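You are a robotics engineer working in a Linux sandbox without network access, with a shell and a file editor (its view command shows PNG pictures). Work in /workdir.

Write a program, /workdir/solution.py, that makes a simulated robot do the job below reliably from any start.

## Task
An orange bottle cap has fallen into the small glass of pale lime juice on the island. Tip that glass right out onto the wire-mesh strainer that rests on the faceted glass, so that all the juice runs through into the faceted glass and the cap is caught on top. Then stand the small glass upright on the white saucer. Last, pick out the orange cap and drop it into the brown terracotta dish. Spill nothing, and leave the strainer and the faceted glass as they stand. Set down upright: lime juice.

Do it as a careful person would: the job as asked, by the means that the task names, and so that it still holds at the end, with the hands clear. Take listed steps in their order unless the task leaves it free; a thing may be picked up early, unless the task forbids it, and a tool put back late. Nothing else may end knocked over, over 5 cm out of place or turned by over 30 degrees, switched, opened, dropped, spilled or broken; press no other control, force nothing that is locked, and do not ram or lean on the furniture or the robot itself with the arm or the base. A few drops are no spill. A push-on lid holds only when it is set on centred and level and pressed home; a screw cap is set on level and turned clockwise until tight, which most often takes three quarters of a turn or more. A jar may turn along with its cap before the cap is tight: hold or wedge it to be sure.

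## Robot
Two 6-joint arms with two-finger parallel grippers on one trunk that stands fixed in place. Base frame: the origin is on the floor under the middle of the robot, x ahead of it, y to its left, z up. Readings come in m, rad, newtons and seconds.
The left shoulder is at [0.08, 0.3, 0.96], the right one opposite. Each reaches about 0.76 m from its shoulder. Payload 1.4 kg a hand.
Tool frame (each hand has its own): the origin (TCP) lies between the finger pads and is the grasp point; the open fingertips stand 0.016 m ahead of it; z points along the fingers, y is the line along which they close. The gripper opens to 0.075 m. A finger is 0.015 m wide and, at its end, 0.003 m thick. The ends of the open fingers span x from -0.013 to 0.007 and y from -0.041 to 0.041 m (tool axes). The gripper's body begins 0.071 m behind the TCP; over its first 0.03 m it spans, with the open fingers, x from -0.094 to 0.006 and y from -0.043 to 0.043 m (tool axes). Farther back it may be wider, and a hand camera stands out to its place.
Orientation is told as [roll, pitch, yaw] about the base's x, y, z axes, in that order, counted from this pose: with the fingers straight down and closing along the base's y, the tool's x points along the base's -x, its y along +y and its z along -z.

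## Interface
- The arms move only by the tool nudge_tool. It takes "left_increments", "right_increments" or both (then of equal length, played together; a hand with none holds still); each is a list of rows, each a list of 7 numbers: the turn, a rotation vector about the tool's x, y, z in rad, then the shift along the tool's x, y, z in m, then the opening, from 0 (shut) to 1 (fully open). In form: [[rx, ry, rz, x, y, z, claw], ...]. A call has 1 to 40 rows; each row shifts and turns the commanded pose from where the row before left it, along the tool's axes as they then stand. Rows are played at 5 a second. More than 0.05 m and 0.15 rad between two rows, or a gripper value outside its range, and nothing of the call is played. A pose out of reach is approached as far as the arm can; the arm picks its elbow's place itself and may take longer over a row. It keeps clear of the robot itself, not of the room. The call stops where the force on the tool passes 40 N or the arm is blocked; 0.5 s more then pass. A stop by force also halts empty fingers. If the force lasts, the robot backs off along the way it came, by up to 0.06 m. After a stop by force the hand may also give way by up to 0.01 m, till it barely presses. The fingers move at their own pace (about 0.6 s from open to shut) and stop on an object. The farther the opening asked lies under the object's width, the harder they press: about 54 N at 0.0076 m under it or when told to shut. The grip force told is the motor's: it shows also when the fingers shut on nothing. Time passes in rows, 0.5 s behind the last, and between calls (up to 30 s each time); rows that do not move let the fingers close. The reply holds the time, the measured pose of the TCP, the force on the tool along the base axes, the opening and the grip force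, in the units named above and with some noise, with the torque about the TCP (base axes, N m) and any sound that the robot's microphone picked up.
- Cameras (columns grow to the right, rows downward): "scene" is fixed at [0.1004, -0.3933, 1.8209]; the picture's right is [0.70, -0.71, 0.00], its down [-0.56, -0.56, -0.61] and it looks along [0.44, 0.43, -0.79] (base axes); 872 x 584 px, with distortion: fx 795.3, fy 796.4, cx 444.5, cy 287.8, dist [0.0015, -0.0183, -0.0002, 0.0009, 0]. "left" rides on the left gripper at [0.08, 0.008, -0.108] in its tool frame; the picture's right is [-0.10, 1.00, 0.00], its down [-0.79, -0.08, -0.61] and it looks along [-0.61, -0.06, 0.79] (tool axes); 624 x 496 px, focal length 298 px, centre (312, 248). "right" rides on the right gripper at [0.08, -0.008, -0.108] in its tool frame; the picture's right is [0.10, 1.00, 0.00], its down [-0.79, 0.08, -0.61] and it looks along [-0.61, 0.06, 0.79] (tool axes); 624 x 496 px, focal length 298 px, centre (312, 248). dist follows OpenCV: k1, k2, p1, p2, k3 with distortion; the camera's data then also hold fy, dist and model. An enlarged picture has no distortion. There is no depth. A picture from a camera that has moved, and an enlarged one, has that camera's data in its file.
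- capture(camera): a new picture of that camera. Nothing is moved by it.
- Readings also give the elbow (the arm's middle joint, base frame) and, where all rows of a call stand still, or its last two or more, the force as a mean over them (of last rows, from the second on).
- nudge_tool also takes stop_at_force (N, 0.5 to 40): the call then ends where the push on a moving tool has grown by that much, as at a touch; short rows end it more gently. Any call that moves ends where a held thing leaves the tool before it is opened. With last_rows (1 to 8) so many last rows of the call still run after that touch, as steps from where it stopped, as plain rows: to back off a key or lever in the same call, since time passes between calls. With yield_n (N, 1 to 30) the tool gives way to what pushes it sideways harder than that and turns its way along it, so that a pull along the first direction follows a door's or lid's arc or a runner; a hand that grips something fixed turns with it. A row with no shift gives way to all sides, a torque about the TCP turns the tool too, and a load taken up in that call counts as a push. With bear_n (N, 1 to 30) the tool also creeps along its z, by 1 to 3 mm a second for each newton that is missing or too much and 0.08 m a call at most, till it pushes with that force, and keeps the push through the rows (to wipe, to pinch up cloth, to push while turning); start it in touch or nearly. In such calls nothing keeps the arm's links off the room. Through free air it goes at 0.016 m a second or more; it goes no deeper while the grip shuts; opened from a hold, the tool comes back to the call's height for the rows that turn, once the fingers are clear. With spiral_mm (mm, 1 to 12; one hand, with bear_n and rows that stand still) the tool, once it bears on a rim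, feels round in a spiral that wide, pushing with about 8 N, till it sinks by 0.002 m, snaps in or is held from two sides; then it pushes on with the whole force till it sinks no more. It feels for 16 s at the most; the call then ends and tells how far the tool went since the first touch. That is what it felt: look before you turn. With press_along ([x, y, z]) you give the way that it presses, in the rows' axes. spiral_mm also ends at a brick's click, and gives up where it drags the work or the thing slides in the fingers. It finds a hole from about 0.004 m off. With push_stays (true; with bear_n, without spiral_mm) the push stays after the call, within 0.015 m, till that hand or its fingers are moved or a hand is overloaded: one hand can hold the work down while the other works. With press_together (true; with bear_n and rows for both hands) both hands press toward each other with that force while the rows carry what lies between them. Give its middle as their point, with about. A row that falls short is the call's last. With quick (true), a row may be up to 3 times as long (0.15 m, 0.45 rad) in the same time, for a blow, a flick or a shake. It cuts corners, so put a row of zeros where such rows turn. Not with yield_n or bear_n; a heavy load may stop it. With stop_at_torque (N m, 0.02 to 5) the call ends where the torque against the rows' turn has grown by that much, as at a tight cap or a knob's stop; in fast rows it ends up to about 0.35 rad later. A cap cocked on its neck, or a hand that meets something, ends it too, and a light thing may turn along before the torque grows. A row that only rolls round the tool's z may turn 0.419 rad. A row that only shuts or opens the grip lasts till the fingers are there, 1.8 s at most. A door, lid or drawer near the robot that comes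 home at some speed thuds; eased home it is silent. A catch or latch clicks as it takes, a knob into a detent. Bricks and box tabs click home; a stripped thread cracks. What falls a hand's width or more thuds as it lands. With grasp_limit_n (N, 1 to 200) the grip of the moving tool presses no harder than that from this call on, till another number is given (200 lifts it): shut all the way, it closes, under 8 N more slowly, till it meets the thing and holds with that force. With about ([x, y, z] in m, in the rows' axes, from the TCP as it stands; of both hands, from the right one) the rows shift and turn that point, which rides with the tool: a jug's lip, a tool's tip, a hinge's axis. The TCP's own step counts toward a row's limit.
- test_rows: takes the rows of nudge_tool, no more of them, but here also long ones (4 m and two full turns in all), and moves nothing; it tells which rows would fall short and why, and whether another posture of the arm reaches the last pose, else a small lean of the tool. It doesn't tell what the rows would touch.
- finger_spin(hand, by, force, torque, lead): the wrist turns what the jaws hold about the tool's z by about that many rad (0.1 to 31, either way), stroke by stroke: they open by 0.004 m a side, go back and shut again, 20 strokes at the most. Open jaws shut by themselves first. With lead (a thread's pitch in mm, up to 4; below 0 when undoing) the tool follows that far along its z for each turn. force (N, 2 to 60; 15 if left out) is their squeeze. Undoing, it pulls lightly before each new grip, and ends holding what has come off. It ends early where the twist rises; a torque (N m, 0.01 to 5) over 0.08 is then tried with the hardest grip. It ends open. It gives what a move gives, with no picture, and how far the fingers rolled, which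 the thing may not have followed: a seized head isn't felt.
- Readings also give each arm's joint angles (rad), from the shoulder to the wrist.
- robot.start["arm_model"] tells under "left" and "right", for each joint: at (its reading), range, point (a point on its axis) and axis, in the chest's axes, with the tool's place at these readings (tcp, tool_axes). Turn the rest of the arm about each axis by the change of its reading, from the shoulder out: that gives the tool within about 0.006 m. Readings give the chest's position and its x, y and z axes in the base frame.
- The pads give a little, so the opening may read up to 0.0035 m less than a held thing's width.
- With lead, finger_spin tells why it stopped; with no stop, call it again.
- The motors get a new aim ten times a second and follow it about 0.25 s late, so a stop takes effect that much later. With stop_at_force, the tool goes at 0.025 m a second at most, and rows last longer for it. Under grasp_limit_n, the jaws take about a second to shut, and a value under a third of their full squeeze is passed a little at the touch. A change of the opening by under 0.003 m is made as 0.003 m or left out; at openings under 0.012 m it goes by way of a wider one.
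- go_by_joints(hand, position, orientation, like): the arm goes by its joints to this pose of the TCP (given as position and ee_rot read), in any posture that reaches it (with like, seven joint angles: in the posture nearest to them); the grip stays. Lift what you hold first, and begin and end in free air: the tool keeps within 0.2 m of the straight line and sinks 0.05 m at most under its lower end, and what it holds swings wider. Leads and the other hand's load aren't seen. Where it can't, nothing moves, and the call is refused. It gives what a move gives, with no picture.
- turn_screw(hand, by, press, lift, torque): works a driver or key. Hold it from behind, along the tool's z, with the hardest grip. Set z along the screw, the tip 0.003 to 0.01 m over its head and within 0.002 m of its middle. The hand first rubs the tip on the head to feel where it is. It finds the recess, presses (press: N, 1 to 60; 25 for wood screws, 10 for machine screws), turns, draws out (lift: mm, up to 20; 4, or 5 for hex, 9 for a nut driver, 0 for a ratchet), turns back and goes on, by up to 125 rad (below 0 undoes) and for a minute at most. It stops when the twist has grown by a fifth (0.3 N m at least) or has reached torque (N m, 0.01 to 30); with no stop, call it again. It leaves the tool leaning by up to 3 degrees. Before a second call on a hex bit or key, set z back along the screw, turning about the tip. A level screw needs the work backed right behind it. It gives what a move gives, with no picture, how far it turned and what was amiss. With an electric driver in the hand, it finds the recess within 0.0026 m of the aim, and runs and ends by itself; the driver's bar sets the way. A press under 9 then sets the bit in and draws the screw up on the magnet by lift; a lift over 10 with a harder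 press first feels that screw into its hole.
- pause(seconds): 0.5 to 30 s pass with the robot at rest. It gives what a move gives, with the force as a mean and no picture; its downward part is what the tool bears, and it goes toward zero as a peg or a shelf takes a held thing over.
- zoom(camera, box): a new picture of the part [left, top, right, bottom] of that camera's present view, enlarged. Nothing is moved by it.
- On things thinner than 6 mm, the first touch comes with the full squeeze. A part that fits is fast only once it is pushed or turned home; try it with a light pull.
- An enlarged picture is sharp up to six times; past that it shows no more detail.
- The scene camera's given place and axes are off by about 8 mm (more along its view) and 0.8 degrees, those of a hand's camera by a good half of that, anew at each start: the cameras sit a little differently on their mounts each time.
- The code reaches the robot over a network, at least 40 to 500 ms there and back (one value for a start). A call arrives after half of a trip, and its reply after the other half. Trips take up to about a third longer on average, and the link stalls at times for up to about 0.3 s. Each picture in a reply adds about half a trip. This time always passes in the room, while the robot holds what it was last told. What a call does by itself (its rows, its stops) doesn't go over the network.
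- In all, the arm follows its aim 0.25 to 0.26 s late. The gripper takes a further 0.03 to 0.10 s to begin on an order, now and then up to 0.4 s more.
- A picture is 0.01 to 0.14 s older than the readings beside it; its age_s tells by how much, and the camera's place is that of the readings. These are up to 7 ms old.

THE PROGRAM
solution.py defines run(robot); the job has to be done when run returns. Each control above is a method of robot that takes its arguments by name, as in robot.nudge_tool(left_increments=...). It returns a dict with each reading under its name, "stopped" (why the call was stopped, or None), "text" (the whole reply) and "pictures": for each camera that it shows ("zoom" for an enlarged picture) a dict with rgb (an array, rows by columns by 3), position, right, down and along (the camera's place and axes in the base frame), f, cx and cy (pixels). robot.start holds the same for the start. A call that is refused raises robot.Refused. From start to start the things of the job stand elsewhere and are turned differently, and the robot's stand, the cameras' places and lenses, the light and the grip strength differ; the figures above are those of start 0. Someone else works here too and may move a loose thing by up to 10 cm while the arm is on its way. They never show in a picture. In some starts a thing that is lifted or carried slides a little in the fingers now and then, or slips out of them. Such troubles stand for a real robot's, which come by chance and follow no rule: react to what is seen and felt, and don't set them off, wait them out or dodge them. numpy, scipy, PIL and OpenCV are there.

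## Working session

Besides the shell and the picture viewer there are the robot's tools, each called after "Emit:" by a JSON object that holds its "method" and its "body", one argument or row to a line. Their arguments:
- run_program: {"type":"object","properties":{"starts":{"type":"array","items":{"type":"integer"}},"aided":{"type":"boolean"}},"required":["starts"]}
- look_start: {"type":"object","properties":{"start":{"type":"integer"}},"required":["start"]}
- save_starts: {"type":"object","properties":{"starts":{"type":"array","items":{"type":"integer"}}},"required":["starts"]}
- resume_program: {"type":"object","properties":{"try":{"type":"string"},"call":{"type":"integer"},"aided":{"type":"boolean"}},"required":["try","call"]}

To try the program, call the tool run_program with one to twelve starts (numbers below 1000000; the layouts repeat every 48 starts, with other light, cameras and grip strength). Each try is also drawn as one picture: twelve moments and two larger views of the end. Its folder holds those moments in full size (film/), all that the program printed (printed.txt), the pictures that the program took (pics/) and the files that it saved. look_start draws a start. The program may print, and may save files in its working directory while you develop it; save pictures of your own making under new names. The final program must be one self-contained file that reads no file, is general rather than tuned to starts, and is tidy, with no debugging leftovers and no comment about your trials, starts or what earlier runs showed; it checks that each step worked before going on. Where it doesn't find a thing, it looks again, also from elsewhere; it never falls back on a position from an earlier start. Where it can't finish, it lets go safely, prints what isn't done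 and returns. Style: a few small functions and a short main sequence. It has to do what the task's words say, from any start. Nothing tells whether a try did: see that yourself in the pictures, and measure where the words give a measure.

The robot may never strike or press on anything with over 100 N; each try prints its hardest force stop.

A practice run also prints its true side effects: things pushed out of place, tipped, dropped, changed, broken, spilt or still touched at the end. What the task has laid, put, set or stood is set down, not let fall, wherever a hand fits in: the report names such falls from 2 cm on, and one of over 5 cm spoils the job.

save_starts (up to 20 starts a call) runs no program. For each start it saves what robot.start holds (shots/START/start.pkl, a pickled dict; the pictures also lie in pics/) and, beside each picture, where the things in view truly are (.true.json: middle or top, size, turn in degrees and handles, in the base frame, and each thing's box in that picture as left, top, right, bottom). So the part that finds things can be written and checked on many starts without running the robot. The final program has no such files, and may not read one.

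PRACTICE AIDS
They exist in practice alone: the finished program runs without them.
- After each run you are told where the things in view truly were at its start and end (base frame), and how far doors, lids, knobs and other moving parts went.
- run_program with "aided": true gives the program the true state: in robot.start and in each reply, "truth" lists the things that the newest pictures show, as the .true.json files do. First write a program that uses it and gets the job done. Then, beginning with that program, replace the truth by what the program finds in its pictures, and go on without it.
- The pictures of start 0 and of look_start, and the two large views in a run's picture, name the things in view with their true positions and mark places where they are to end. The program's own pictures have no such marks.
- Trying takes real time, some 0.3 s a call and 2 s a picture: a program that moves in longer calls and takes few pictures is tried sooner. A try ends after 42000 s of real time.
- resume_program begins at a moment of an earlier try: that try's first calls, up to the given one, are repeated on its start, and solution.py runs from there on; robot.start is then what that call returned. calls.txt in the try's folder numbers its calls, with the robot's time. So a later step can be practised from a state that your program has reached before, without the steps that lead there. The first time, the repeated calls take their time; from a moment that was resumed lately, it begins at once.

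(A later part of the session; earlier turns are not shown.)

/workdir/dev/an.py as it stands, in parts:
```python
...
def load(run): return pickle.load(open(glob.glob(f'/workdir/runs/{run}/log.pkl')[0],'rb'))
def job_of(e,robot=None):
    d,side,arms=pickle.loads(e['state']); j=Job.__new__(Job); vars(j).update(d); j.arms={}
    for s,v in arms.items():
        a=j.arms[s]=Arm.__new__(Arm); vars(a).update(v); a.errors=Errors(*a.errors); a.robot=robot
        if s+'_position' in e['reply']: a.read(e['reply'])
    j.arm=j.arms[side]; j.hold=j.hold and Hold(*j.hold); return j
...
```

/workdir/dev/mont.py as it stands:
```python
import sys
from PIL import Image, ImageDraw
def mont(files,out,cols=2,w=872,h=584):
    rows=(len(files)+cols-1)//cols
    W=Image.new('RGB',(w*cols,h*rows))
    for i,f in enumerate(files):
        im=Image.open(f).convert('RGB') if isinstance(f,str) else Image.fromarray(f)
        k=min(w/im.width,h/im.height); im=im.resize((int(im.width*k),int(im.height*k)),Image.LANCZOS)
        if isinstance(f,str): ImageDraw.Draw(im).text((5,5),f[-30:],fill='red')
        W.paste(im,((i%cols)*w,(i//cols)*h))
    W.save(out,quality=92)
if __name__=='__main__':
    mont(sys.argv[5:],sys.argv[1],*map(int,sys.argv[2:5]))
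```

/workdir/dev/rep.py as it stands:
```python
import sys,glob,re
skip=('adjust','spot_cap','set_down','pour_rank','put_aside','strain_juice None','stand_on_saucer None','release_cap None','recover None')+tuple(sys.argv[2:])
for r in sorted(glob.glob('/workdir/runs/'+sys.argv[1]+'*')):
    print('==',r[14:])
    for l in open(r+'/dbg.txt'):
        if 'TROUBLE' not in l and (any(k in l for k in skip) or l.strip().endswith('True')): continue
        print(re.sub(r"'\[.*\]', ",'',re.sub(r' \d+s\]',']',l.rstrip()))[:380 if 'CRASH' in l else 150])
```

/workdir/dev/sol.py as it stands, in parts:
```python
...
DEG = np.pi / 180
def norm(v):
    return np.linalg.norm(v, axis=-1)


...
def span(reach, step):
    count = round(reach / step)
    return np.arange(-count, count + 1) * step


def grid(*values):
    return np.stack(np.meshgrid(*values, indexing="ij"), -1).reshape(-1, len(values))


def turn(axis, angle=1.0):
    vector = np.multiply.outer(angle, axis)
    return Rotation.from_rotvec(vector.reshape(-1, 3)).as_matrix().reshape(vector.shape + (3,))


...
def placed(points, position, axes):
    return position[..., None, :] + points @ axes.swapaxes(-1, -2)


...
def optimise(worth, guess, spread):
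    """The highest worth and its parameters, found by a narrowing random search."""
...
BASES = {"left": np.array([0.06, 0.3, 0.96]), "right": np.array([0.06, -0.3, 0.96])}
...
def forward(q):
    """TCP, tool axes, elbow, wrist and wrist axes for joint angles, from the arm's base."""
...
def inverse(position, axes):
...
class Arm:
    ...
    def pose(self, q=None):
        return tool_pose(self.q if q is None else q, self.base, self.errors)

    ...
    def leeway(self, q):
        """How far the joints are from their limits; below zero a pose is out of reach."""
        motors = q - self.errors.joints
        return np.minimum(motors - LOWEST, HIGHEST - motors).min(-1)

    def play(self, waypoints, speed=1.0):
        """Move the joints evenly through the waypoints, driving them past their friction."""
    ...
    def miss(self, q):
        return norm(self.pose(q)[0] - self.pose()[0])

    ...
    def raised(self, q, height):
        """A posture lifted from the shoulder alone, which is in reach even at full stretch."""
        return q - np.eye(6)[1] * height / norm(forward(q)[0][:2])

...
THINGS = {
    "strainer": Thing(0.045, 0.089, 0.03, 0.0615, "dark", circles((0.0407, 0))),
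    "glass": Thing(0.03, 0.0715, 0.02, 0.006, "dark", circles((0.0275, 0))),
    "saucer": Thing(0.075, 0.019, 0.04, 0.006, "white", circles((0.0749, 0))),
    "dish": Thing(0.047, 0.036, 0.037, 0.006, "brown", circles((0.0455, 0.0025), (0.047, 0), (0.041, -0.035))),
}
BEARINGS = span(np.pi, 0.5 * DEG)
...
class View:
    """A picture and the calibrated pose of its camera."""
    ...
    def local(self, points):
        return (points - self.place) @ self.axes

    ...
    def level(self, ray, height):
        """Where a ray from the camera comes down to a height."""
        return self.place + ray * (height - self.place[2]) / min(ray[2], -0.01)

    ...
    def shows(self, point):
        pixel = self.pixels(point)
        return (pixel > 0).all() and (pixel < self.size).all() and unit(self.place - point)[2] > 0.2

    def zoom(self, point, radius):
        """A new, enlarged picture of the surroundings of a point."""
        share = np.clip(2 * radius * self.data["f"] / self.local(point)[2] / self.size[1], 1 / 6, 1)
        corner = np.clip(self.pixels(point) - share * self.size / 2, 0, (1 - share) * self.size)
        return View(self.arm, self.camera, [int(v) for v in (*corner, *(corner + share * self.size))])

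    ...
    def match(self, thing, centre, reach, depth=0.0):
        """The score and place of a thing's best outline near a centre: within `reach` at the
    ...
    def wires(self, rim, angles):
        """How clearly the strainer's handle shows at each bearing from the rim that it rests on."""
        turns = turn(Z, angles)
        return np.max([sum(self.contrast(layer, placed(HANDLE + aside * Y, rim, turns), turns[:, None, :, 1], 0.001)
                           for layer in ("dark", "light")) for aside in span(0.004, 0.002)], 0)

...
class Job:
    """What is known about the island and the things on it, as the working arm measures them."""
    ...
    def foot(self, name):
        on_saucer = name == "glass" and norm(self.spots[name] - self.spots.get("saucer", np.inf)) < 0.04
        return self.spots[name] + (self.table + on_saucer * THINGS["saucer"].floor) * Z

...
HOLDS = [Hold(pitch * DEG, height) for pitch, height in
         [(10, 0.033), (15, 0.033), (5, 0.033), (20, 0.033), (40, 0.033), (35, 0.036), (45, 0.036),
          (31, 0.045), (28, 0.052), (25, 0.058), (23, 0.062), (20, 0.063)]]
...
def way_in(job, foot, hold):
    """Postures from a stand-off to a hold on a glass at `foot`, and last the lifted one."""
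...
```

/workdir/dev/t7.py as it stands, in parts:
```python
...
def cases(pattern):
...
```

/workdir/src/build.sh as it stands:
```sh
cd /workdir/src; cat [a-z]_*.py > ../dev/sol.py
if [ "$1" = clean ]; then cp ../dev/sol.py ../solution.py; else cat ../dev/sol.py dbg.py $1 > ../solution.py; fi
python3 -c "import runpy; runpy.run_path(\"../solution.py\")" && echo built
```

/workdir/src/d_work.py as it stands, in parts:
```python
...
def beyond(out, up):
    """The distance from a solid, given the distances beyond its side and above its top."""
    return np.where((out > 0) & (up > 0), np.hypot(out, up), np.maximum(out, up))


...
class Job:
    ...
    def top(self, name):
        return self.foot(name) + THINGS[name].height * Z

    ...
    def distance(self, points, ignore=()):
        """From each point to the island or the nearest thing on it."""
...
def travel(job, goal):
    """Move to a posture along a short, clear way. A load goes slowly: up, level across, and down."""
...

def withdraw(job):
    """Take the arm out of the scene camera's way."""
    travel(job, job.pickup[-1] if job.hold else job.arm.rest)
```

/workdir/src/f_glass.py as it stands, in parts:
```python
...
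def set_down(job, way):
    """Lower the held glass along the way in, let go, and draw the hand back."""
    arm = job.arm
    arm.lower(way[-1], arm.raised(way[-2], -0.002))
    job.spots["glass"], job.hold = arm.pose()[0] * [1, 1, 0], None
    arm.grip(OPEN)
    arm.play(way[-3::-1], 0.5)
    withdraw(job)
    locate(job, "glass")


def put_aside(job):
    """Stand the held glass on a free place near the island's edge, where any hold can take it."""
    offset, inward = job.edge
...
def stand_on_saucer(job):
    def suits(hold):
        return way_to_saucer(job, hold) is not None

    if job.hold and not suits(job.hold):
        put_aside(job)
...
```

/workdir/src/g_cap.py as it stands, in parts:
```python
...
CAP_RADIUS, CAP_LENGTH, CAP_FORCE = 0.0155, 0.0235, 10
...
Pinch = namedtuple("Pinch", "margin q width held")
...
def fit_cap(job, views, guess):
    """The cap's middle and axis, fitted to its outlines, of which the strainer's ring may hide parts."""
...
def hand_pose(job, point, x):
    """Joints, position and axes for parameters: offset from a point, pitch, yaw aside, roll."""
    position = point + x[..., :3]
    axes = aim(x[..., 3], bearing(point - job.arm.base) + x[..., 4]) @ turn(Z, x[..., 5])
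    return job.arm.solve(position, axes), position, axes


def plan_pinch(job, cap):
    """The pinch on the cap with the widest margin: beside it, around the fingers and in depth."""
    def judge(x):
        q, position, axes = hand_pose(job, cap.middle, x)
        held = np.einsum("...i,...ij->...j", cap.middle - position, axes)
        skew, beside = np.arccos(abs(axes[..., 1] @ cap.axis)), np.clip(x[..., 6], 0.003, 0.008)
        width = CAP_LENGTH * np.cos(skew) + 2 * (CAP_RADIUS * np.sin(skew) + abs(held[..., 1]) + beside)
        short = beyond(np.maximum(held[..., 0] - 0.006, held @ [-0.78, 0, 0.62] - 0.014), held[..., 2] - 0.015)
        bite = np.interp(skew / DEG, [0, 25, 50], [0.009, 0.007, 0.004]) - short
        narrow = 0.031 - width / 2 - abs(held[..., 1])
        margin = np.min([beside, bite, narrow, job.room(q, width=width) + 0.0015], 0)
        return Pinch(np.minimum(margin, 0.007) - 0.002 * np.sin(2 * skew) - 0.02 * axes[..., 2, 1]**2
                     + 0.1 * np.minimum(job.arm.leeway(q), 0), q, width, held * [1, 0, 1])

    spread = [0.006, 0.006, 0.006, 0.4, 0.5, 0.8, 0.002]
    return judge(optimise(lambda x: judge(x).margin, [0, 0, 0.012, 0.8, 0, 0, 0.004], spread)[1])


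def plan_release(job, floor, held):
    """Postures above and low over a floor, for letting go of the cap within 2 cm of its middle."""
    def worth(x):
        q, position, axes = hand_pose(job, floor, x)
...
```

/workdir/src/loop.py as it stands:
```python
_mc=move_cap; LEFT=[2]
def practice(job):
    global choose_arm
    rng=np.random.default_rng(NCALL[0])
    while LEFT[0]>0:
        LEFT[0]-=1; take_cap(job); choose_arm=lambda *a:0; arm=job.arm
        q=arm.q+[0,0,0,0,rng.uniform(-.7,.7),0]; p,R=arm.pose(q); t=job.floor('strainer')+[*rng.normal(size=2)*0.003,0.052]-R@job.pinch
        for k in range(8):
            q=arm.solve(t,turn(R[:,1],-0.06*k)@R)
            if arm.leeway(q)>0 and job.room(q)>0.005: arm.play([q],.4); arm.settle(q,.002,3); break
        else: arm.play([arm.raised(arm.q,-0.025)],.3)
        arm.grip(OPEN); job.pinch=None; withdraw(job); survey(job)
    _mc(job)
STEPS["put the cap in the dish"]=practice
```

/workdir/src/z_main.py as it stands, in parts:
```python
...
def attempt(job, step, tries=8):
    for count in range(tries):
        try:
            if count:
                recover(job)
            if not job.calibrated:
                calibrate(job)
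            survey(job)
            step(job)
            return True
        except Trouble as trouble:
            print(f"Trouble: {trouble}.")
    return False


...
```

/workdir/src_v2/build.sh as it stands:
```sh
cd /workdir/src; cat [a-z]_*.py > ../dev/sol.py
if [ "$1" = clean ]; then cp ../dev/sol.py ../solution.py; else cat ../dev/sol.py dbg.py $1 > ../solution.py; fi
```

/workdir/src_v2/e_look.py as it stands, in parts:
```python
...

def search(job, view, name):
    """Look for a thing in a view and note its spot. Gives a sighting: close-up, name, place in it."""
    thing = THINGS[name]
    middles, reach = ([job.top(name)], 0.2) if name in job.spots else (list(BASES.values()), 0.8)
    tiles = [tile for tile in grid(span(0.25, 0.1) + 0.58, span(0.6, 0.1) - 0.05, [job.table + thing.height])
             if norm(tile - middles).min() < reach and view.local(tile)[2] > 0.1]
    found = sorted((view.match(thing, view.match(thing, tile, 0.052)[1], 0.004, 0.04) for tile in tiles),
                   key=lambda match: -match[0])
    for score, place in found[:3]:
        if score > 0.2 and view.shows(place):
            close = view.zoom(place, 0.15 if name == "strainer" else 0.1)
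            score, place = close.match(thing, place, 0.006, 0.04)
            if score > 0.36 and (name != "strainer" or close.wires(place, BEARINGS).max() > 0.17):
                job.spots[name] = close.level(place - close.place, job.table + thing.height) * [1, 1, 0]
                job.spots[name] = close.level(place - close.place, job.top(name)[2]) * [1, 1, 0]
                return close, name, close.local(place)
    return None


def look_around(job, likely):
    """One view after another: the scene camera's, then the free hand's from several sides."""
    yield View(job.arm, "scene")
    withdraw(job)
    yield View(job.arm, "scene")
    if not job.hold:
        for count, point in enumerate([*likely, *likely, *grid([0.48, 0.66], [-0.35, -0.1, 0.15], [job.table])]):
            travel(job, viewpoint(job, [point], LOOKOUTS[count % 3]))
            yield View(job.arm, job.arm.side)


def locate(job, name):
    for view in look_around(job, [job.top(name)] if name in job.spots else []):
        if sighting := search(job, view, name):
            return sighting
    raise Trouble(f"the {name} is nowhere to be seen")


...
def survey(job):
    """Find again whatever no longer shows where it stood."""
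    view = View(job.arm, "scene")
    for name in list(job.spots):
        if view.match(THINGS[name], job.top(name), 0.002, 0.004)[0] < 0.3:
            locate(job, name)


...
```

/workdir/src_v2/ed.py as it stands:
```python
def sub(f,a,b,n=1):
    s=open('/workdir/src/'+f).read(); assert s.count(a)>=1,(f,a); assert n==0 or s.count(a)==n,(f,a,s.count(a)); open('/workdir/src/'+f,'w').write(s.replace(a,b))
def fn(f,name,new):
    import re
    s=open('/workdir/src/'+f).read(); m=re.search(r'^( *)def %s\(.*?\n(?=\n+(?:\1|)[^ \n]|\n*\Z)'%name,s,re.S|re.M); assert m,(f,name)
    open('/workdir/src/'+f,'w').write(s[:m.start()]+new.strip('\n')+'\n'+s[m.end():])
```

```bash
cd /workdir/dev; cat > an10.py <<'E'
from an import *
def seq(run):
    L=load(run); cmd={}
    for i,e in enumerate(L):
        if e['call']!='nudge_tool': continue
        s=[k for k in e['kw'] if 'incr' in k][0].split('_')[0]; d,_,arms=pickle.loads(e['state']); m0=arms[s]['motors']; a=job_of(e).arms[s]
        if s not in cmd: cmd[s]=forward(m0)[:2]
        p,R=cmd[s]; c0=inverse(p,R)
        for r in e['kw'][s+'_increments']: p=p+R@r[3:6]; R=R@turn(np.array(r[:3]))
        c1=inverse(p,R); cmd[s]=forward(a.motors)[:2] if e['reply']['stopped'] else (p,R)
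        yield e,s,m0,a.motors,c0,c1
if __name__=='__main__':
  for a in sys.argv[1:]:
    run,lo,hi=a.split(':')
    for e,s,m0,m1,c0,c1 in seq(run):
        if int(lo)<=e['n']<=int(hi): print(e['n'],e['stack'][-2][:6],'r%d'%len(e['kw'][s+'_increments']),' | '.join('c%6.1f m%6.1f d%6.1f'%((c1-c0)[k]*1e3,(m1-m0)[k]*1e3,(c1-m1)[k]*1e3) for k in (1,2,3)),np.array(e['reply'][s+'_force']))
E
python3 an10.py 025_start24:126:135 025_start24:204:212 025_start43:241:248 025_start43:278:285
```

```text
126 take_c r3 c   0.0 m  11.0 d  13.5 | c   0.0 m  13.5 d -48.6 | c   0.0 m  -7.2 d  30.7 [5.5 1.9 1.4]
127 follow r3 c  51.2 m  29.0 d  35.7 | c  -4.7 m  -0.7 d -52.5 | c  16.0 m  15.1 d  31.7 [-6.4 -3.5 -0.3]
128 settle r1 c  15.0 m  23.6 d  27.1 | c -18.9 m -27.4 d -44.0 | c   4.4 m  10.8 d  25.2 [-13.2  -5.7  -3.8]
129 settle r1 c   0.4 m  19.2 d   8.3 | c  -0.5 m -34.8 d  -9.7 | c -14.3 m   4.8 d   6.1 [6.6 2.3 2.2]
130 settle r1 c -31.4 m   2.1 d -25.1 | c  28.8 m   7.9 d  11.2 | c  -5.0 m  12.0 d -10.9 [-6.1 -2.1 -4.2]
131 settle r1 c -14.0 m -22.9 d -16.2 | c  17.6 m  38.1 d  -9.3 | c -15.4 m -26.9 d   0.6 [ 1.4  0.6 -1.8]
132 settle r1 c  10.9 m  -2.7 d  -2.5 | c -19.8 m  -0.7 d -28.4 | c  11.0 m   0.5 d  11.1 [13.6  5.9  2.7]
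133 follow r5 c  53.7 m  17.3 d  33.9 | c  -9.1 m   7.0 d -44.5 | c   6.5 m  -9.6 d  27.2 [-8.  -3.4 -1.8]
134 lower r1 c -38.4 m   5.7 d -10.2 | c  23.0 m -12.0 d  -9.4 | c -20.1 m   0.6 d   6.5 [5.1 1.8 1.2]
135 take_c r3 c   0.0 m  -7.3 d  -2.9 | c   0.0 m  22.9 d -32.3 | c   0.0 m -15.3 d  21.8 [8.7 3.4 2.6]
204 settle r1 c  -5.7 m  -8.1 d  -9.9 | c  -3.8 m   6.4 d -24.9 | c   7.1 m  -2.9 d  20.6 [ 2.4  1.8 -1.1]
205 settle r1 c   0.4 m  -4.7 d  -4.8 | c -16.1 m  -6.0 d -35.1 | c   9.8 m  10.1 d  20.3 [-1.8 -0.7 -2.3]
206 settle r1 c  14.9 m  -4.9 d  15.1 | c  -0.8 m  18.6 d -54.4 | c -12.7 m -22.5 d  30.1 [-6.  -2.9 -1.7]
207 follow r5 c  47.6 m  41.6 d  21.1 | c  -3.7 m -28.5 d -29.6 | c  15.9 m  30.8 d  15.2 [6.8 3.3 2.5]
208 settle r1 c   2.0 m   1.3 d  21.9 | c  17.4 m  22.7 d -34.9 | c -18.6 m -22.8 d  19.4 [0.3 0.6 1.2]
209 settle r1 c   3.4 m  13.2 d  12.1 | c -23.3 m -48.7 d  -9.6 | c  18.1 m  34.4 d   3.1 [-8.5 -3.8 -1. ]
210 take_c r3 c   0.0 m  -8.5 d  20.7 | c   0.0 m  29.8 d -39.4 | c   0.0 m -37.6 d  40.7 [-6.5 -1.3 -1.5]
211 take_c r4 c -52.9 m -36.2 d   4.0 | c  -0.9 m  29.4 d -69.8 | c  22.2 m  29.6 d  33.3 [ 8.   4.3 -0.3]
212 take_c r7 c -66.2 m -81.6 d  19.4 | c -26.7 m -37.7 d -58.8 | c -33.1 m -38.9 d  39.1 [11.8  5.8  3.1]
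241 settle r1 c  16.3 m  35.0 d   4.0 | c -15.7 m -47.8 d   6.0 | c  14.7 m  40.8 d  -4.7 [-10.3  -6.9  -2.9]
242 settle r1 c -30.2 m -23.6 d  -2.6 | c  27.5 m  57.3 d -23.9 | c -23.3 m -35.6 d   7.5 [10.5  7.6  1.8]
243 settle r1 c  28.3 m  20.6 d   5.1 | c -31.1 m -58.5 d   3.5 | c  19.8 m  32.3 d  -4.9 [-2.4 -2.2 -0.6]
244 settle r1 c -28.7 m -13.7 d  -9.9 | c  28.4 m  46.8 d -14.9 | c -21.6 m -32.0 d   5.4 [13.   8.   2.5]
245 settle r1 c   7.0 m  -6.3 d   3.4 | c -22.9 m -19.2 d -18.5 | c  18.7 m  11.7 d  12.5 [-8.9 -5.6 -4.2]
246 follow r6 c  56.0 m  64.3 d  -4.9 | c   9.6 m -41.7 d  32.9 | c  -1.1 m  22.6 d -11.3 [-11.8  -5.7  -2. ]
247 settle r1 c -31.1 m  -9.8 d -26.2 | c  26.8 m  33.7 d  25.9 | c -20.9 m -25.1 d  -7.1 [-1.8 -0.9 -1.6]
248 settle r1 c  -5.3 m -23.7 d  -7.8 | c   5.3 m  44.0 d -12.8 | c   8.5 m -19.9 d  21.4 [ 0.3 -0.7 -1.1]
278 follow r4 c  77.5 m  39.1 d  24.8 | c -14.0 m   0.6 d -24.6 | c  11.9 m   3.5 d  16.6 [-1.5 -0.8  1. ]
279 settle r1 c  13.5 m  13.8 d  24.5 | c  -8.7 m  -3.7 d -29.6 | c   2.4 m   2.9 d  16.2 [-15.7  -9.   -4.2]
280 settle r1 c   2.1 m  12.3 d  14.3 | c  -4.2 m -28.5 d  -5.3 | c  -1.2 m  14.4 d   0.6 [-7.7 -5.  -2.9]
281 settle r1 c -27.0 m  -1.0 d -11.7 | c  24.1 m  18.5 d   0.3 | c -18.3 m -19.6 d   1.9 [ 3.9  2.4 -0.5]
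282 settle r1 c  -4.2 m  -5.8 d -10.1 | c   1.5 m  11.5 d  -9.8 | c  12.0 m  -3.0 d  16.9 [6.6 4.2 0.8]
283 settle r1 c  -0.6 m  -3.2 d  -7.5 | c -17.7 m -40.0 d  12.5 | c   6.3 m  29.6 d  -6.3 [10.7  7.2  3.4]
284 follow r7 c  61.4 m  21.3 d  32.6 | c  25.2 m  44.9 d  -7.1 | c -20.9 m -69.1 d  41.9 [-13.9  -7.8  -2.3]
285 lower r2 c -30.2 m  -1.3 d   3.7 | c  13.1 m   8.4 d  -2.4 | c -36.9 m -18.7 d  23.8 [-0.2  0.1 -0.5]
```

```bash
cd /workdir/dev; python3 - <<'E'
from an10 import *
np.set_printoptions(precision=4)
for run,lo,hi in [('025_start24',124,135),('025_start43',240,246)]:
    for e,s,m0,m1,c0,c1 in seq(run):
        r=e['reply']
        if lo<=e['n']<=hi: print(e['n'],e['stack'][-2][:6],'t%.2f'%e['t'],np.array(r[s+'_joint angles'])[[1,3,4]],m1[1:4],'cmd',c1[1:4],r[s+'_position'],r[s+'_ee_rot'])
print([k for k in r])
E
```

```text
124 travel t268.60 [0.75  0.682 0.508] [0.7519 0.6785 0.5108] cmd [0.7505 0.652  0.526 ] [0.6402, -0.0474, 1.1262] [-0.347, -1.232, 1.222]
125 settle t271.00 [0.944 0.506 0.469] [0.9396 0.5147 0.4643] cmd [0.964  0.4797 0.4878] [0.6507, 0.0257, 1.0853] [-0.363, -1.231, 1.243]
126 take_c t272.60 [0.953 0.524 0.461] [0.9505 0.5282 0.4571] cmd [0.964  0.4797 0.4878] [0.6529, 0.0258, 1.0735] [-0.333, -1.217, 1.209]
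127 follow t274.20 [0.983 0.524 0.475] [0.9795 0.5275 0.4722] cmd [1.0152 0.475  0.5039] [0.653, 0.0277, 1.0518] [-0.232, -1.187, 1.113]
128 settle t275.20 [1.011 0.487 0.492] [1.0031 0.5001 0.483 ] cmd [1.0302 0.4561 0.5082] [0.6556, 0.0273, 1.0462] [-0.222, -1.182, 1.105]
129 settle t276.20 [1.021 0.468 0.485] [1.0223 0.4654 0.4878] cmd [1.0306 0.4557 0.4939] [0.6575, 0.0299, 1.0477] [-0.241, -1.19, 1.124]
130 settle t277.20 [1.018 0.489 0.49 ] [1.0244 0.4733 0.4998] cmd [0.9992 0.4845 0.4889] [0.6558, 0.0288, 1.0407] [-0.204, -1.174, 1.094]
131 settle t278.30 [1.004 0.508 0.475] [1.0014 0.5114 0.4729] cmd [0.9853 0.5021 0.4735] [0.6562, 0.0274, 1.0444] [-0.229, -1.182, 1.113]
132 settle t279.60 [0.998 0.513 0.471] [0.9987 0.5107 0.4734] cmd [0.9962 0.4823 0.4845] [0.656, 0.0276, 1.0463] [-0.239, -1.183, 1.12]
133 follow t281.40 [1.016 0.518 0.463] [1.016  0.5177 0.4638] cmd [1.0499 0.4732 0.491 ] [0.6583, 0.0279, 1.0338] [-0.216, -1.172, 1.1]
134 lower t282.40 [1.019 0.511 0.461] [1.0218 0.5056 0.4644] cmd [1.0115 0.4962 0.4709] [0.6598, 0.0276, 1.0351] [-0.227, -1.176, 1.108]
135 take_c t285.50 [1.014 0.531 0.447] [1.0145 0.5285 0.449 ] cmd [1.0115 0.4962 0.4709] [0.6599, 0.0274, 1.0329] [-0.225, -1.176, 1.106]
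240 follow t421.40 [0.99  0.515 0.471] [0.9859 0.5206 0.4663] cmd [1.0086 0.4944 0.4877] [0.6622, 0.0141, 1.0528] [0.379, -1.18, -0.314]
241 settle t422.20 [1.025 0.468 0.51 ] [1.0209 0.4728 0.5072] cmd [1.0249 0.4788 0.5024] [0.6631, 0.0126, 1.0428] [0.323, -1.163, -0.269]
242 settle t423.30 [0.998 0.531 0.469] [0.9973 0.5301 0.4716] cmd [0.9947 0.5063 0.4791] [0.6629, 0.0123, 1.0402] [0.335, -1.162, -0.278]
243 settle t424.10 [1.016 0.476 0.501] [1.0179 0.4716 0.5038] cmd [1.023  0.4751 0.4989] [0.6637, 0.0119, 1.046] [0.34, -1.168, -0.288]
244 settle t425.10 [1.005 0.517 0.471] [1.0042 0.5184 0.4719] cmd [0.9943 0.5035 0.4773] [0.6647, 0.0112, 1.0408] [0.342, -1.166, -0.29]
245 settle t426.40 [1.    0.494 0.487] [0.9979 0.4992 0.4835] cmd [1.0013 0.4807 0.496 ] [0.6632, 0.012, 1.051] [0.368, -1.175, -0.311]
246 follow t428.30 [1.061 0.461 0.504] [1.0622 0.4574 0.5061] cmd [1.0574 0.4903 0.4948] [0.6671, 0.0144, 1.0222] [0.288, -1.143, -0.234]
['stopped', 't', 'left_position', 'left_ee_rot', 'left_force', 'left_moment', 'left_width', 'left_grip_force', 'left_joint angles', 'left_elbow', 'right_position', 'right_ee_rot', 'right_force', 'right_moment', 'right_width', 'right_grip_force', 'right_joint angles', 'right_elbow', "right joints allow a turn about the tool's z of", 'chest position', 'chest axes', 'pictures']
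```

```bash
cd /workdir/dev; cat > an11.py <<'E'
from an import *
rows=[]
for pat in sys.argv[1:]:
  for r in sorted(glob.glob('../runs/'+pat+'*')):
    L=load(r[8:])
    for e,nx in zip(L,L[1:]):
        if e['call']!='nudge_tool' or 'take_cap' not in e['stack'] or 'travel' in e['stack'] or e['reply']['stopped']: continue
        d,s,arms=pickle.loads(e['state']); a0=arms[s]; a1=pickle.loads(nx['state'])[2][s]
        if a0['opening']==0: continue
        err=a1['lag']-a0['lag'] if 'grip' not in e['stack'] else a0['motors']-a1['motors']
        rows.append((a1['motors'][2],norm(forward(a1['motors']+err)[0]-forward(a1['motors'])[0])*1e3,2 if 'grip' in e['stack'] else 'settle' in e['stack']))
A=np.array(rows)
for lo,hi in [(0,.52),(.52,.56),(.56,.62),(.62,.7),(.7,.85),(.85,1.1),(1.1,3)]:
    o='%.2f-%.2f'%(lo,hi)
    for k,n in enumerate(['follow','settle','grip']):
        m=A[(A[:,0]>=lo)&(A[:,0]<hi)&(A[:,2]==k),1]
        if len(m): o+=' | %s n%d med %.1f p90 %.1f'%(n,len(m),np.median(m),np.percentile(m,90))
    print(o)
E
python3 an11.py 025
```

```text
0.00-0.52 | follow n28 med 4.6 p90 9.5 | settle n86 med 3.6 p90 8.5 | grip n11 med 1.4 p90 4.6
0.52-0.56 | follow n11 med 6.8 p90 11.5 | settle n20 med 3.9 p90 10.7 | grip n7 med 1.0 p90 10.9
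0.56-0.62 | follow n2 med 1.2 p90 1.3 | settle n6 med 1.5 p90 4.8
0.62-0.70 | follow n1 med 2.8 p90 2.8 | settle n3 med 2.8 p90 10.5 | grip n1 med 1.9 p90 1.9
0.70-0.85 | follow n3 med 9.7 p90 10.6 | settle n3 med 3.1 p90 3.4 | grip n1 med 0.4 p90 0.4
0.85-1.10 | follow n2 med 3.7 p90 4.2 | settle n5 med 1.2 p90 2.4 | grip n1 med 0.6 p90 0.6
1.10-3.00 | follow n10 med 2.7 p90 4.2 | settle n20 med 1.8 p90 3.8 | grip n5 med 0.9 p90 1.8
```

```bash
cd /workdir/dev; python3 - <<'E'
from an import *
import sol
for run in ['025_start46']:
    L=load(run); j=job_of(L[30]); print({k:(v*1e3).round() for k,v in j.spots.items()},j.edge)
    r0=Job.room
    def room(s,q,**k):
        r=r0(s,q,**k); lw=s.arm.leeway(q); ok=lw.min(1)>0
        if ok.any(): i=np.argmax(np.where(ok,r.min(1),-9)); print(i,r[i]*1e3,lw[i]*100)
        else: print('no reach',lw[10]*100)
        return r
    Job.room=room
    for h in HOLDS: print(round(h.pitch/DEG),end=' '); way_in(j,j.foot('glass'),h)
E
grep -v "adjust" ../runs/025_start46/dbg.txt | head -12 | cut -c1-100
```

```text
{'strainer': array([579., -31.,   0.]), 'glass': array([ 623., -212.,    0.]), 'saucer': array([ 784., -251.,    0.]), 'dish': array([650., 324.,   0.])} (np.float64(0.5140000000000003), array([1. , 0.1, 0. ]))
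10 9 [74.5 49.5 34.5 29.2 23.1 30.4] [115.7 112.4 100.1 112.4  67.4  80.1]
15 8 [74.5 49.5 34.5 28.7 23.3 37.4] [113.9 110.9  98.8 118.1  85.9  98.6]
5 9 [75.3 50.3 35.3 30.3 16.9 23.9] [108.6 117.9 112.4  96.   50.   62.7]
20 8 [74.5 49.5 34.5 28.3 22.2 45.8] [113.9 110.9  98.8 118.3 103.3 111.9]
40 10 [73.8 48.8 33.8 26.3 18.8 56.8] [100.5 100.   86.7  89.   91.1  83.5]
35 12 [74.5 49.5 34.5 28.5 22.5 60.5] [110.3 110.9  98.8 100.5 102.   95.1]
45 8 [73.2 48.2 33.2 27.2 21.2 59.2] [82.2 83.4 68.8 71.  73.1 63.6]
31 11 [75.1 50.1 35.1 33.6 32.1 70.1] [110.7 120.1 110.1 110.4 110.8 104.2]
28 6 [70.8 54.7 39.7 39.7 39.7 65.3] [93.6 97.  99.6 99.6 99.6 99.1]
25 9 [86.2 61.2 42.6 42.6 42.6 71.6] [100.8 109.7 121.  121.  121.  114.7]
23 9 [90.6 65.6 41.2 41.2 41.2 70.1] [ 97.9 106.7 117.8 117.8 117.8 118.1]
20 9 [92.2 67.2 36.7 36.7 36.7 64.1] [ 92.3 101.2 112.2 112.2 112.2 117.8]
[5 10s] search strainer True
[7 10s] search glass True
[9 10s] search saucer True
[11 10s] search dish True
[27 58s] calibrate ('right', '[  6.8  -0.   19.  -32.5  33.5  -7.5  -6.5  -5.8   0.    5.2   1.1  -0
[32 58s] search glass True
[32 58s] pour_rank 10
[32 58s] pour_rank 10
[32 58s] pour_rank 10
[32 58s] strain_juice TROUBLE the glass cannot be taken in a suitable hold
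[37 76s] recover None
[40 76s] search glass True
```

```bash
cd /workdir/dev; python3 - <<'E'
from an import *
from mont import mont
L=load('025_start46'); out=[]
for e in L[26:34]:
    j=job_of(e); print(e['n'],e['call'],e['stack'][-3:],(j.spots['glass']*1e3).round())
    if e['call'] in('zoom','capture'): out.append(list(e['reply']['pictures'].values())[0]['rgb'])
mont(out[1:],'/tmp/m.jpg',4,436,292)
E
```

```text
27 capture ['_run_code', 'attempt', 'calibrate'] [ 624. -217.    0.]
28 capture ['_run_code', 'attempt', 'survey'] [ 623. -212.    0.]
29 capture ['survey', 'locate', 'look_around'] [ 623. -212.    0.]
30 zoom ['locate', 'search', 'zoom'] [ 623. -212.    0.]
31 zoom ['locate', 'search', 'zoom'] [ 623. -212.    0.]
32 zoom ['locate', 'search', 'zoom'] [ 623. -212.    0.]
33 pause ['_run_code', 'attempt', 'recover'] [591. -40.   0.]
34 nudge_tool ['attempt', 'recover', 'grip'] [591. -40.   0.]
```

View /tmp/m.jpg

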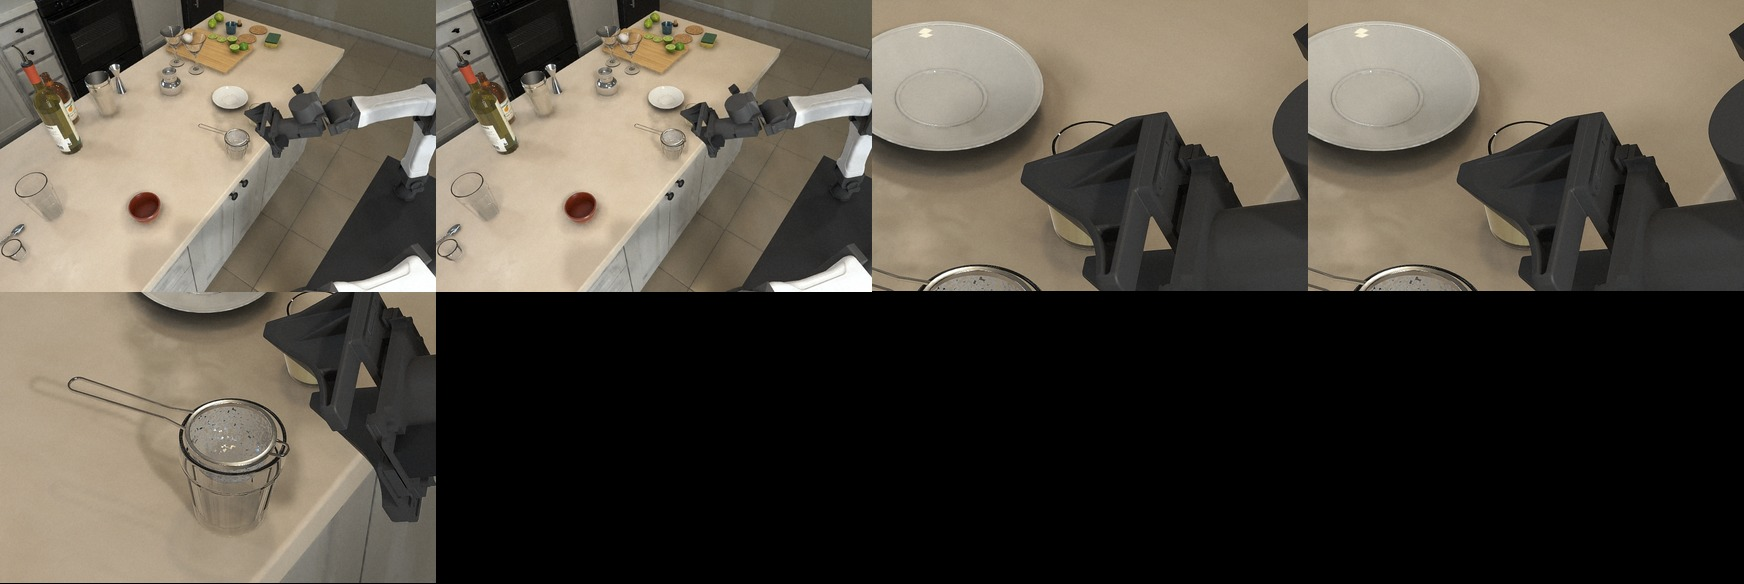

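```bash
cd /workdir/src; python3 - <<'E'
from ed import *
fn('e_look.py','search','''
def search(job, view, name):
    """Look for a thing in a view and note its spot. Gives a sighting: close-up, name, place in it."""
    thing = THINGS[name]
    middles, reach = ([job.top(name)], 0.2) if name in job.spots else (list(BASES.values()), 0.8)
    tiles = [tile for tile in grid(span(0.25, 0.1) + 0.58, span(0.6, 0.1) - 0.05, [job.table + thing.height])
             if norm(tile - middles).min() < reach and view.local(tile)[2] > 0.1]
    found = sorted((view.match(thing, view.match(thing, tile, 0.052)[1], 0.004, 0.04) for tile in tiles),
                   key=lambda match: -match[0])
    others = [job.top(other) for other in job.spots if other != name and {name, other} != {"glass", "saucer"}]
    for score, place in found[:3]:
        if score > 0.2 and view.shows(place) and all(norm(place - top) > 0.05 for top in others):
            close = view.zoom(place, 0.15 if name == "strainer" else 0.1)
            score, place = close.match(thing, place, 0.006, 0.04)
            if score > 0.36 and (name != "strainer" or close.wires(place, BEARINGS).max() > 0.17):
                job.spots[name] = close.level(place - close.place, job.table + thing.height) * [1, 1, 0]
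                job.spots[name] = close.level(place - close.place, job.top(name)[2]) * [1, 1, 0]
                return close, name, close.local(place)
    return None
''')
sub('e_look.py','''    yield View(job.arm, "scene")
    withdraw(job)
    yield View(job.arm, "scene")
    if not job.hold:''','''    withdraw(job)
    yield View(job.arm, "scene")
    if job.hold:
        travel(job, job.arm.raised(job.pickup[-1], 0.06) + np.eye(6)[0] * 0.3 * job.arm.rest[0])
        yield View(job.arm, "scene")
    else:''')
sub('e_look.py','''            return way
        withdraw(job)
        locate(job, name)''','''            return way
        locate(job, name)''')
sub('e_look.py','''    """Find again whatever no longer shows where it stood."""
''','''    """Find again whatever no longer shows where it stood."""
    withdraw(job)
''')
sub('f_glass.py','''    arm.play(way[-3::-1], 0.5)
    withdraw(job)
''','''    arm.play(way[-3::-1], 0.5)
''')
fn('d_work.py','withdraw','''
def withdraw(job):
    """Take the arm out of the scene camera's way."""
    goal = job.pickup[-1] if job.hold else job.arm.rest
    if job.arm.miss(goal) > 0.01:
        travel(job, goal)
''')
fn('g_cap.py','plan_pinch','''
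def plan_pinch(job, cap):
    """The pinch on the cap with the widest margin: beside it, around the fingers and in depth."""
    def judge(x):
        q, position, axes = hand_pose(job, cap.middle, x)
        held = np.einsum("...i,...ij->...j", cap.middle - position, axes)
        skew, beside = np.arccos(abs(axes[..., 1] @ cap.axis)), np.clip(x[..., 6], 0.003, 0.008)
        half = CAP_LENGTH / 2 * np.cos(skew) + CAP_RADIUS * np.sin(skew) + abs(held[..., 1]) + beside
        short = beyond(np.maximum(held[..., 0] - 0.006, held @ [-0.78, 0, 0.62] - 0.014), held[..., 2] - 0.015)
        bite = np.interp(skew / DEG, [0, 25, 50], [0.009, 0.007, 0.004]) - short
        tips = placed(np.multiply.outer(half, [Y, -Y]) + 0.015 * Z, position, axes)
        margin = np.min([beside, bite, 0.024 - half, job.room(q, width=2 * half) + 0.0015,
                         job.distance(tips - 0.007 * Z).min(-1) - 0.001], 0)
        leeway = job.arm.leeway(q)
        unsteady = 0.015 * np.maximum(0.2 - leeway, 0) + 0.1 * np.maximum(-leeway, 0)
        askew = 0.003 * np.sin(2 * skew) + 0.02 * axes[..., 2, 1]**2
        return Pinch(margin - unsteady - askew, q, 2 * half, held * [1, 0, 1])

    spread = [0.006, 0.006, 0.006, 0.4, 0.5, 0.8, 0.002]
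    return judge(optimise(lambda x: judge(x).margin, [0, 0, 0.012, 0.8, 0, 0, 0.004], spread)[1])
''')
sub('z_main.py','''            if not job.calibrated:
''','''            if not job.calibrated or count == tries // 2 and job.arm.opening:
''')
E
sh build.sh loop.py; cd ../dev; cat > t11.py <<'E'
from t7 import *
for name,j,views,tr,t in cases(sys.argv[1]):
    c=fit_cap(j,views,tr*[1,1,0]+[.002,-.002,j.table+.077]); o=name+' el%d'%abs(t['tilt']-90)
    for j.arm in j.arms.values():
        p=plan_pinch(j,c); R=j.arm.pose(p.q)[1]
        o+=' | %s %.1f w%.0f %s p%d t%d sk%d e%.2f'%(j.arm.side[0],p.margin*1e3,p.width*1e3,(p.held*1e3).round()[[0,2]],np.arcsin(-R[2,2])/DEG,np.arcsin(R[2,1])/DEG,np.arccos(abs(R[:,1]@c.axis))/DEG,p.q[2])
    print(o)
E
(python3 t11.py 025_start2 &  python3 t11.py 025_start43; wait); python3 - <<'E'
from an import *
for r in sorted(glob.glob('../runs/0[12][157]*')):
    try: L=load(r[8:])
    except Exception: continue
    last={}; held=False
    for e in L:
        held|= e['call']=='nudge_tool' and any('increments' in k and v[-1][6]==0 for k,v in e['kw'].items())
        for k in ['saucer','terracotta dish','faceted glass']+['lime juice glass']*(not held):
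            if k in e['truth']:
                c=np.array(e['truth'][k]['centre'])
                if k in last and norm(c-last[k])>0.008: print(r[8:],e['n'],k,(c-last[k])*1e3,e['stack'][-3:])
                last[k]=c
E
```

```text
built
025_43:157 el0 | l 2.4 w30 [12. 15.] p20 t-2 sk0 e0.70 | r 2.5 w34 [12. 15.] p20 t-2 sk0 e0.72
025_43:195 el0 | l 1.0 w30 [14. 15.] p22 t0 sk0 e0.71 | r 0.9 w35 [14. 15.] p22 t1 sk1 e0.71
025_43:234 el0 | l 1.6 w32 [12. 18.] p24 t1 sk2 e0.70 | r 1.1 w33 [12. 18.] p22 t2 sk4 e0.72
025_43:272 el0 | l 0.9 w41 [ 12. -16.] p11 t0 sk0 e0.71 | r 1.5 w45 [13. -9.] p21 t0 sk0 e0.72
025_43:305 el0 | l -0.4 w49 [10. -7.] p14 t-4 sk89 e0.70 | r 3.1 w30 [12. 17.] p23 t1 sk0 e0.71
025_24:123 el0 | l 1.7 w38 [ 8. 16.] p31 t0 sk89 e0.70 | r 1.4 w34 [12. 18.] p22 t-2 sk2 e0.70
025_24:159 el0 | l 1.3 w39 [ 8. 16.] p29 t0 sk89 e0.70 | r 0.9 w40 [13. 16.] p24 t-2 sk6 e0.73
025_24:197 el44 | l 1.0 w38 [ 8. 17.] p36 t0 sk89 e0.70 | r -2.5 w43 [11. 15.] p24 t5 sk73 e0.70
025_24:245 el90 | l 0.5 w38 [ 9. 16.] p32 t0 sk88 e0.70 | r 0.1 w37 [10. 14.] p26 t0 sk89 e0.70
025_28:132 el44 | l -0.4 w41 [ 9. 12.] p23 t-1 sk79 e0.71 | r -4.0 w46 [10. 18.] p27 t-8 sk52 e0.72
025_28:172 el44 | l 1.8 w38 [ 8. 14.] p25 t0 sk89 e0.70 | r -2.4 w44 [ 9. 17.] p20 t-4 sk64 e0.71
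025_28:208 el90 | l -0.4 w38 [10. 17.] p29 t0 sk89 e0.69 | r -1.8 w52 [11. -5.] p10 t0 sk89 e1.11
025_28:245 el90 | l -0.3 w39 [10. 17.] p29 t-2 sk87 e0.69 | r -1.3 w50 [11. -4.] p21 t1 sk88 e0.71
025_28:278 el90 | l 0.4 w37 [10. 14.] p28 t0 sk89 e0.69 | r -1.6 w51 [ 6. -2.] p12 t0 sk89 e0.80
025_28:316 el90 | l 0.5 w37 [ 9. 15.] p28 t0 sk89 e0.69 | r -1.4 w51 [ 3. -1.] p14 t0 sk89 e0.78
021_start12 226 faceted glass [-10.   1.   1.] ['practice', 'take_cap', 'play']
025_start24 212 faceted glass [-17.  11.  -2.] ['move_cap', 'take_cap', 'play']
```

```bash
cd /workdir/src; python3 - <<'E'
from ed import *
sub('g_cap.py','''        margin = np.min([beside, bite, 0.024 - half, job.room(q, width=2 * half) + 0.0015,
                         job.distance(tips - 0.007 * Z).min(-1) - 0.001], 0)''','''        margin = np.min([beside, 0.045 - 2 * half, bite, held[..., 2], job.room(q, width=2 * half) + 0.0015,
                         job.distance(tips - 0.007 * Z).min(-1) - 0.001], 0)''')
E
sh build.sh; cd ../dev; cat > rp.sh <<'E'
cd /workdir/dev; R=${1:-$(ls ../runs | tail -1 | cut -c1-3)}
python3 rep.py $R REPLY "take_glass (" "calibrate (" | grep -v "stand_on\|strain_j" | sed 's/measure_cap at/cap/; s/plan_pinch //; s/gauge_hold/gauge/; s/  */ /g' | cut -c1-135
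E
chmod +x rp.sh
```

```text
built
```

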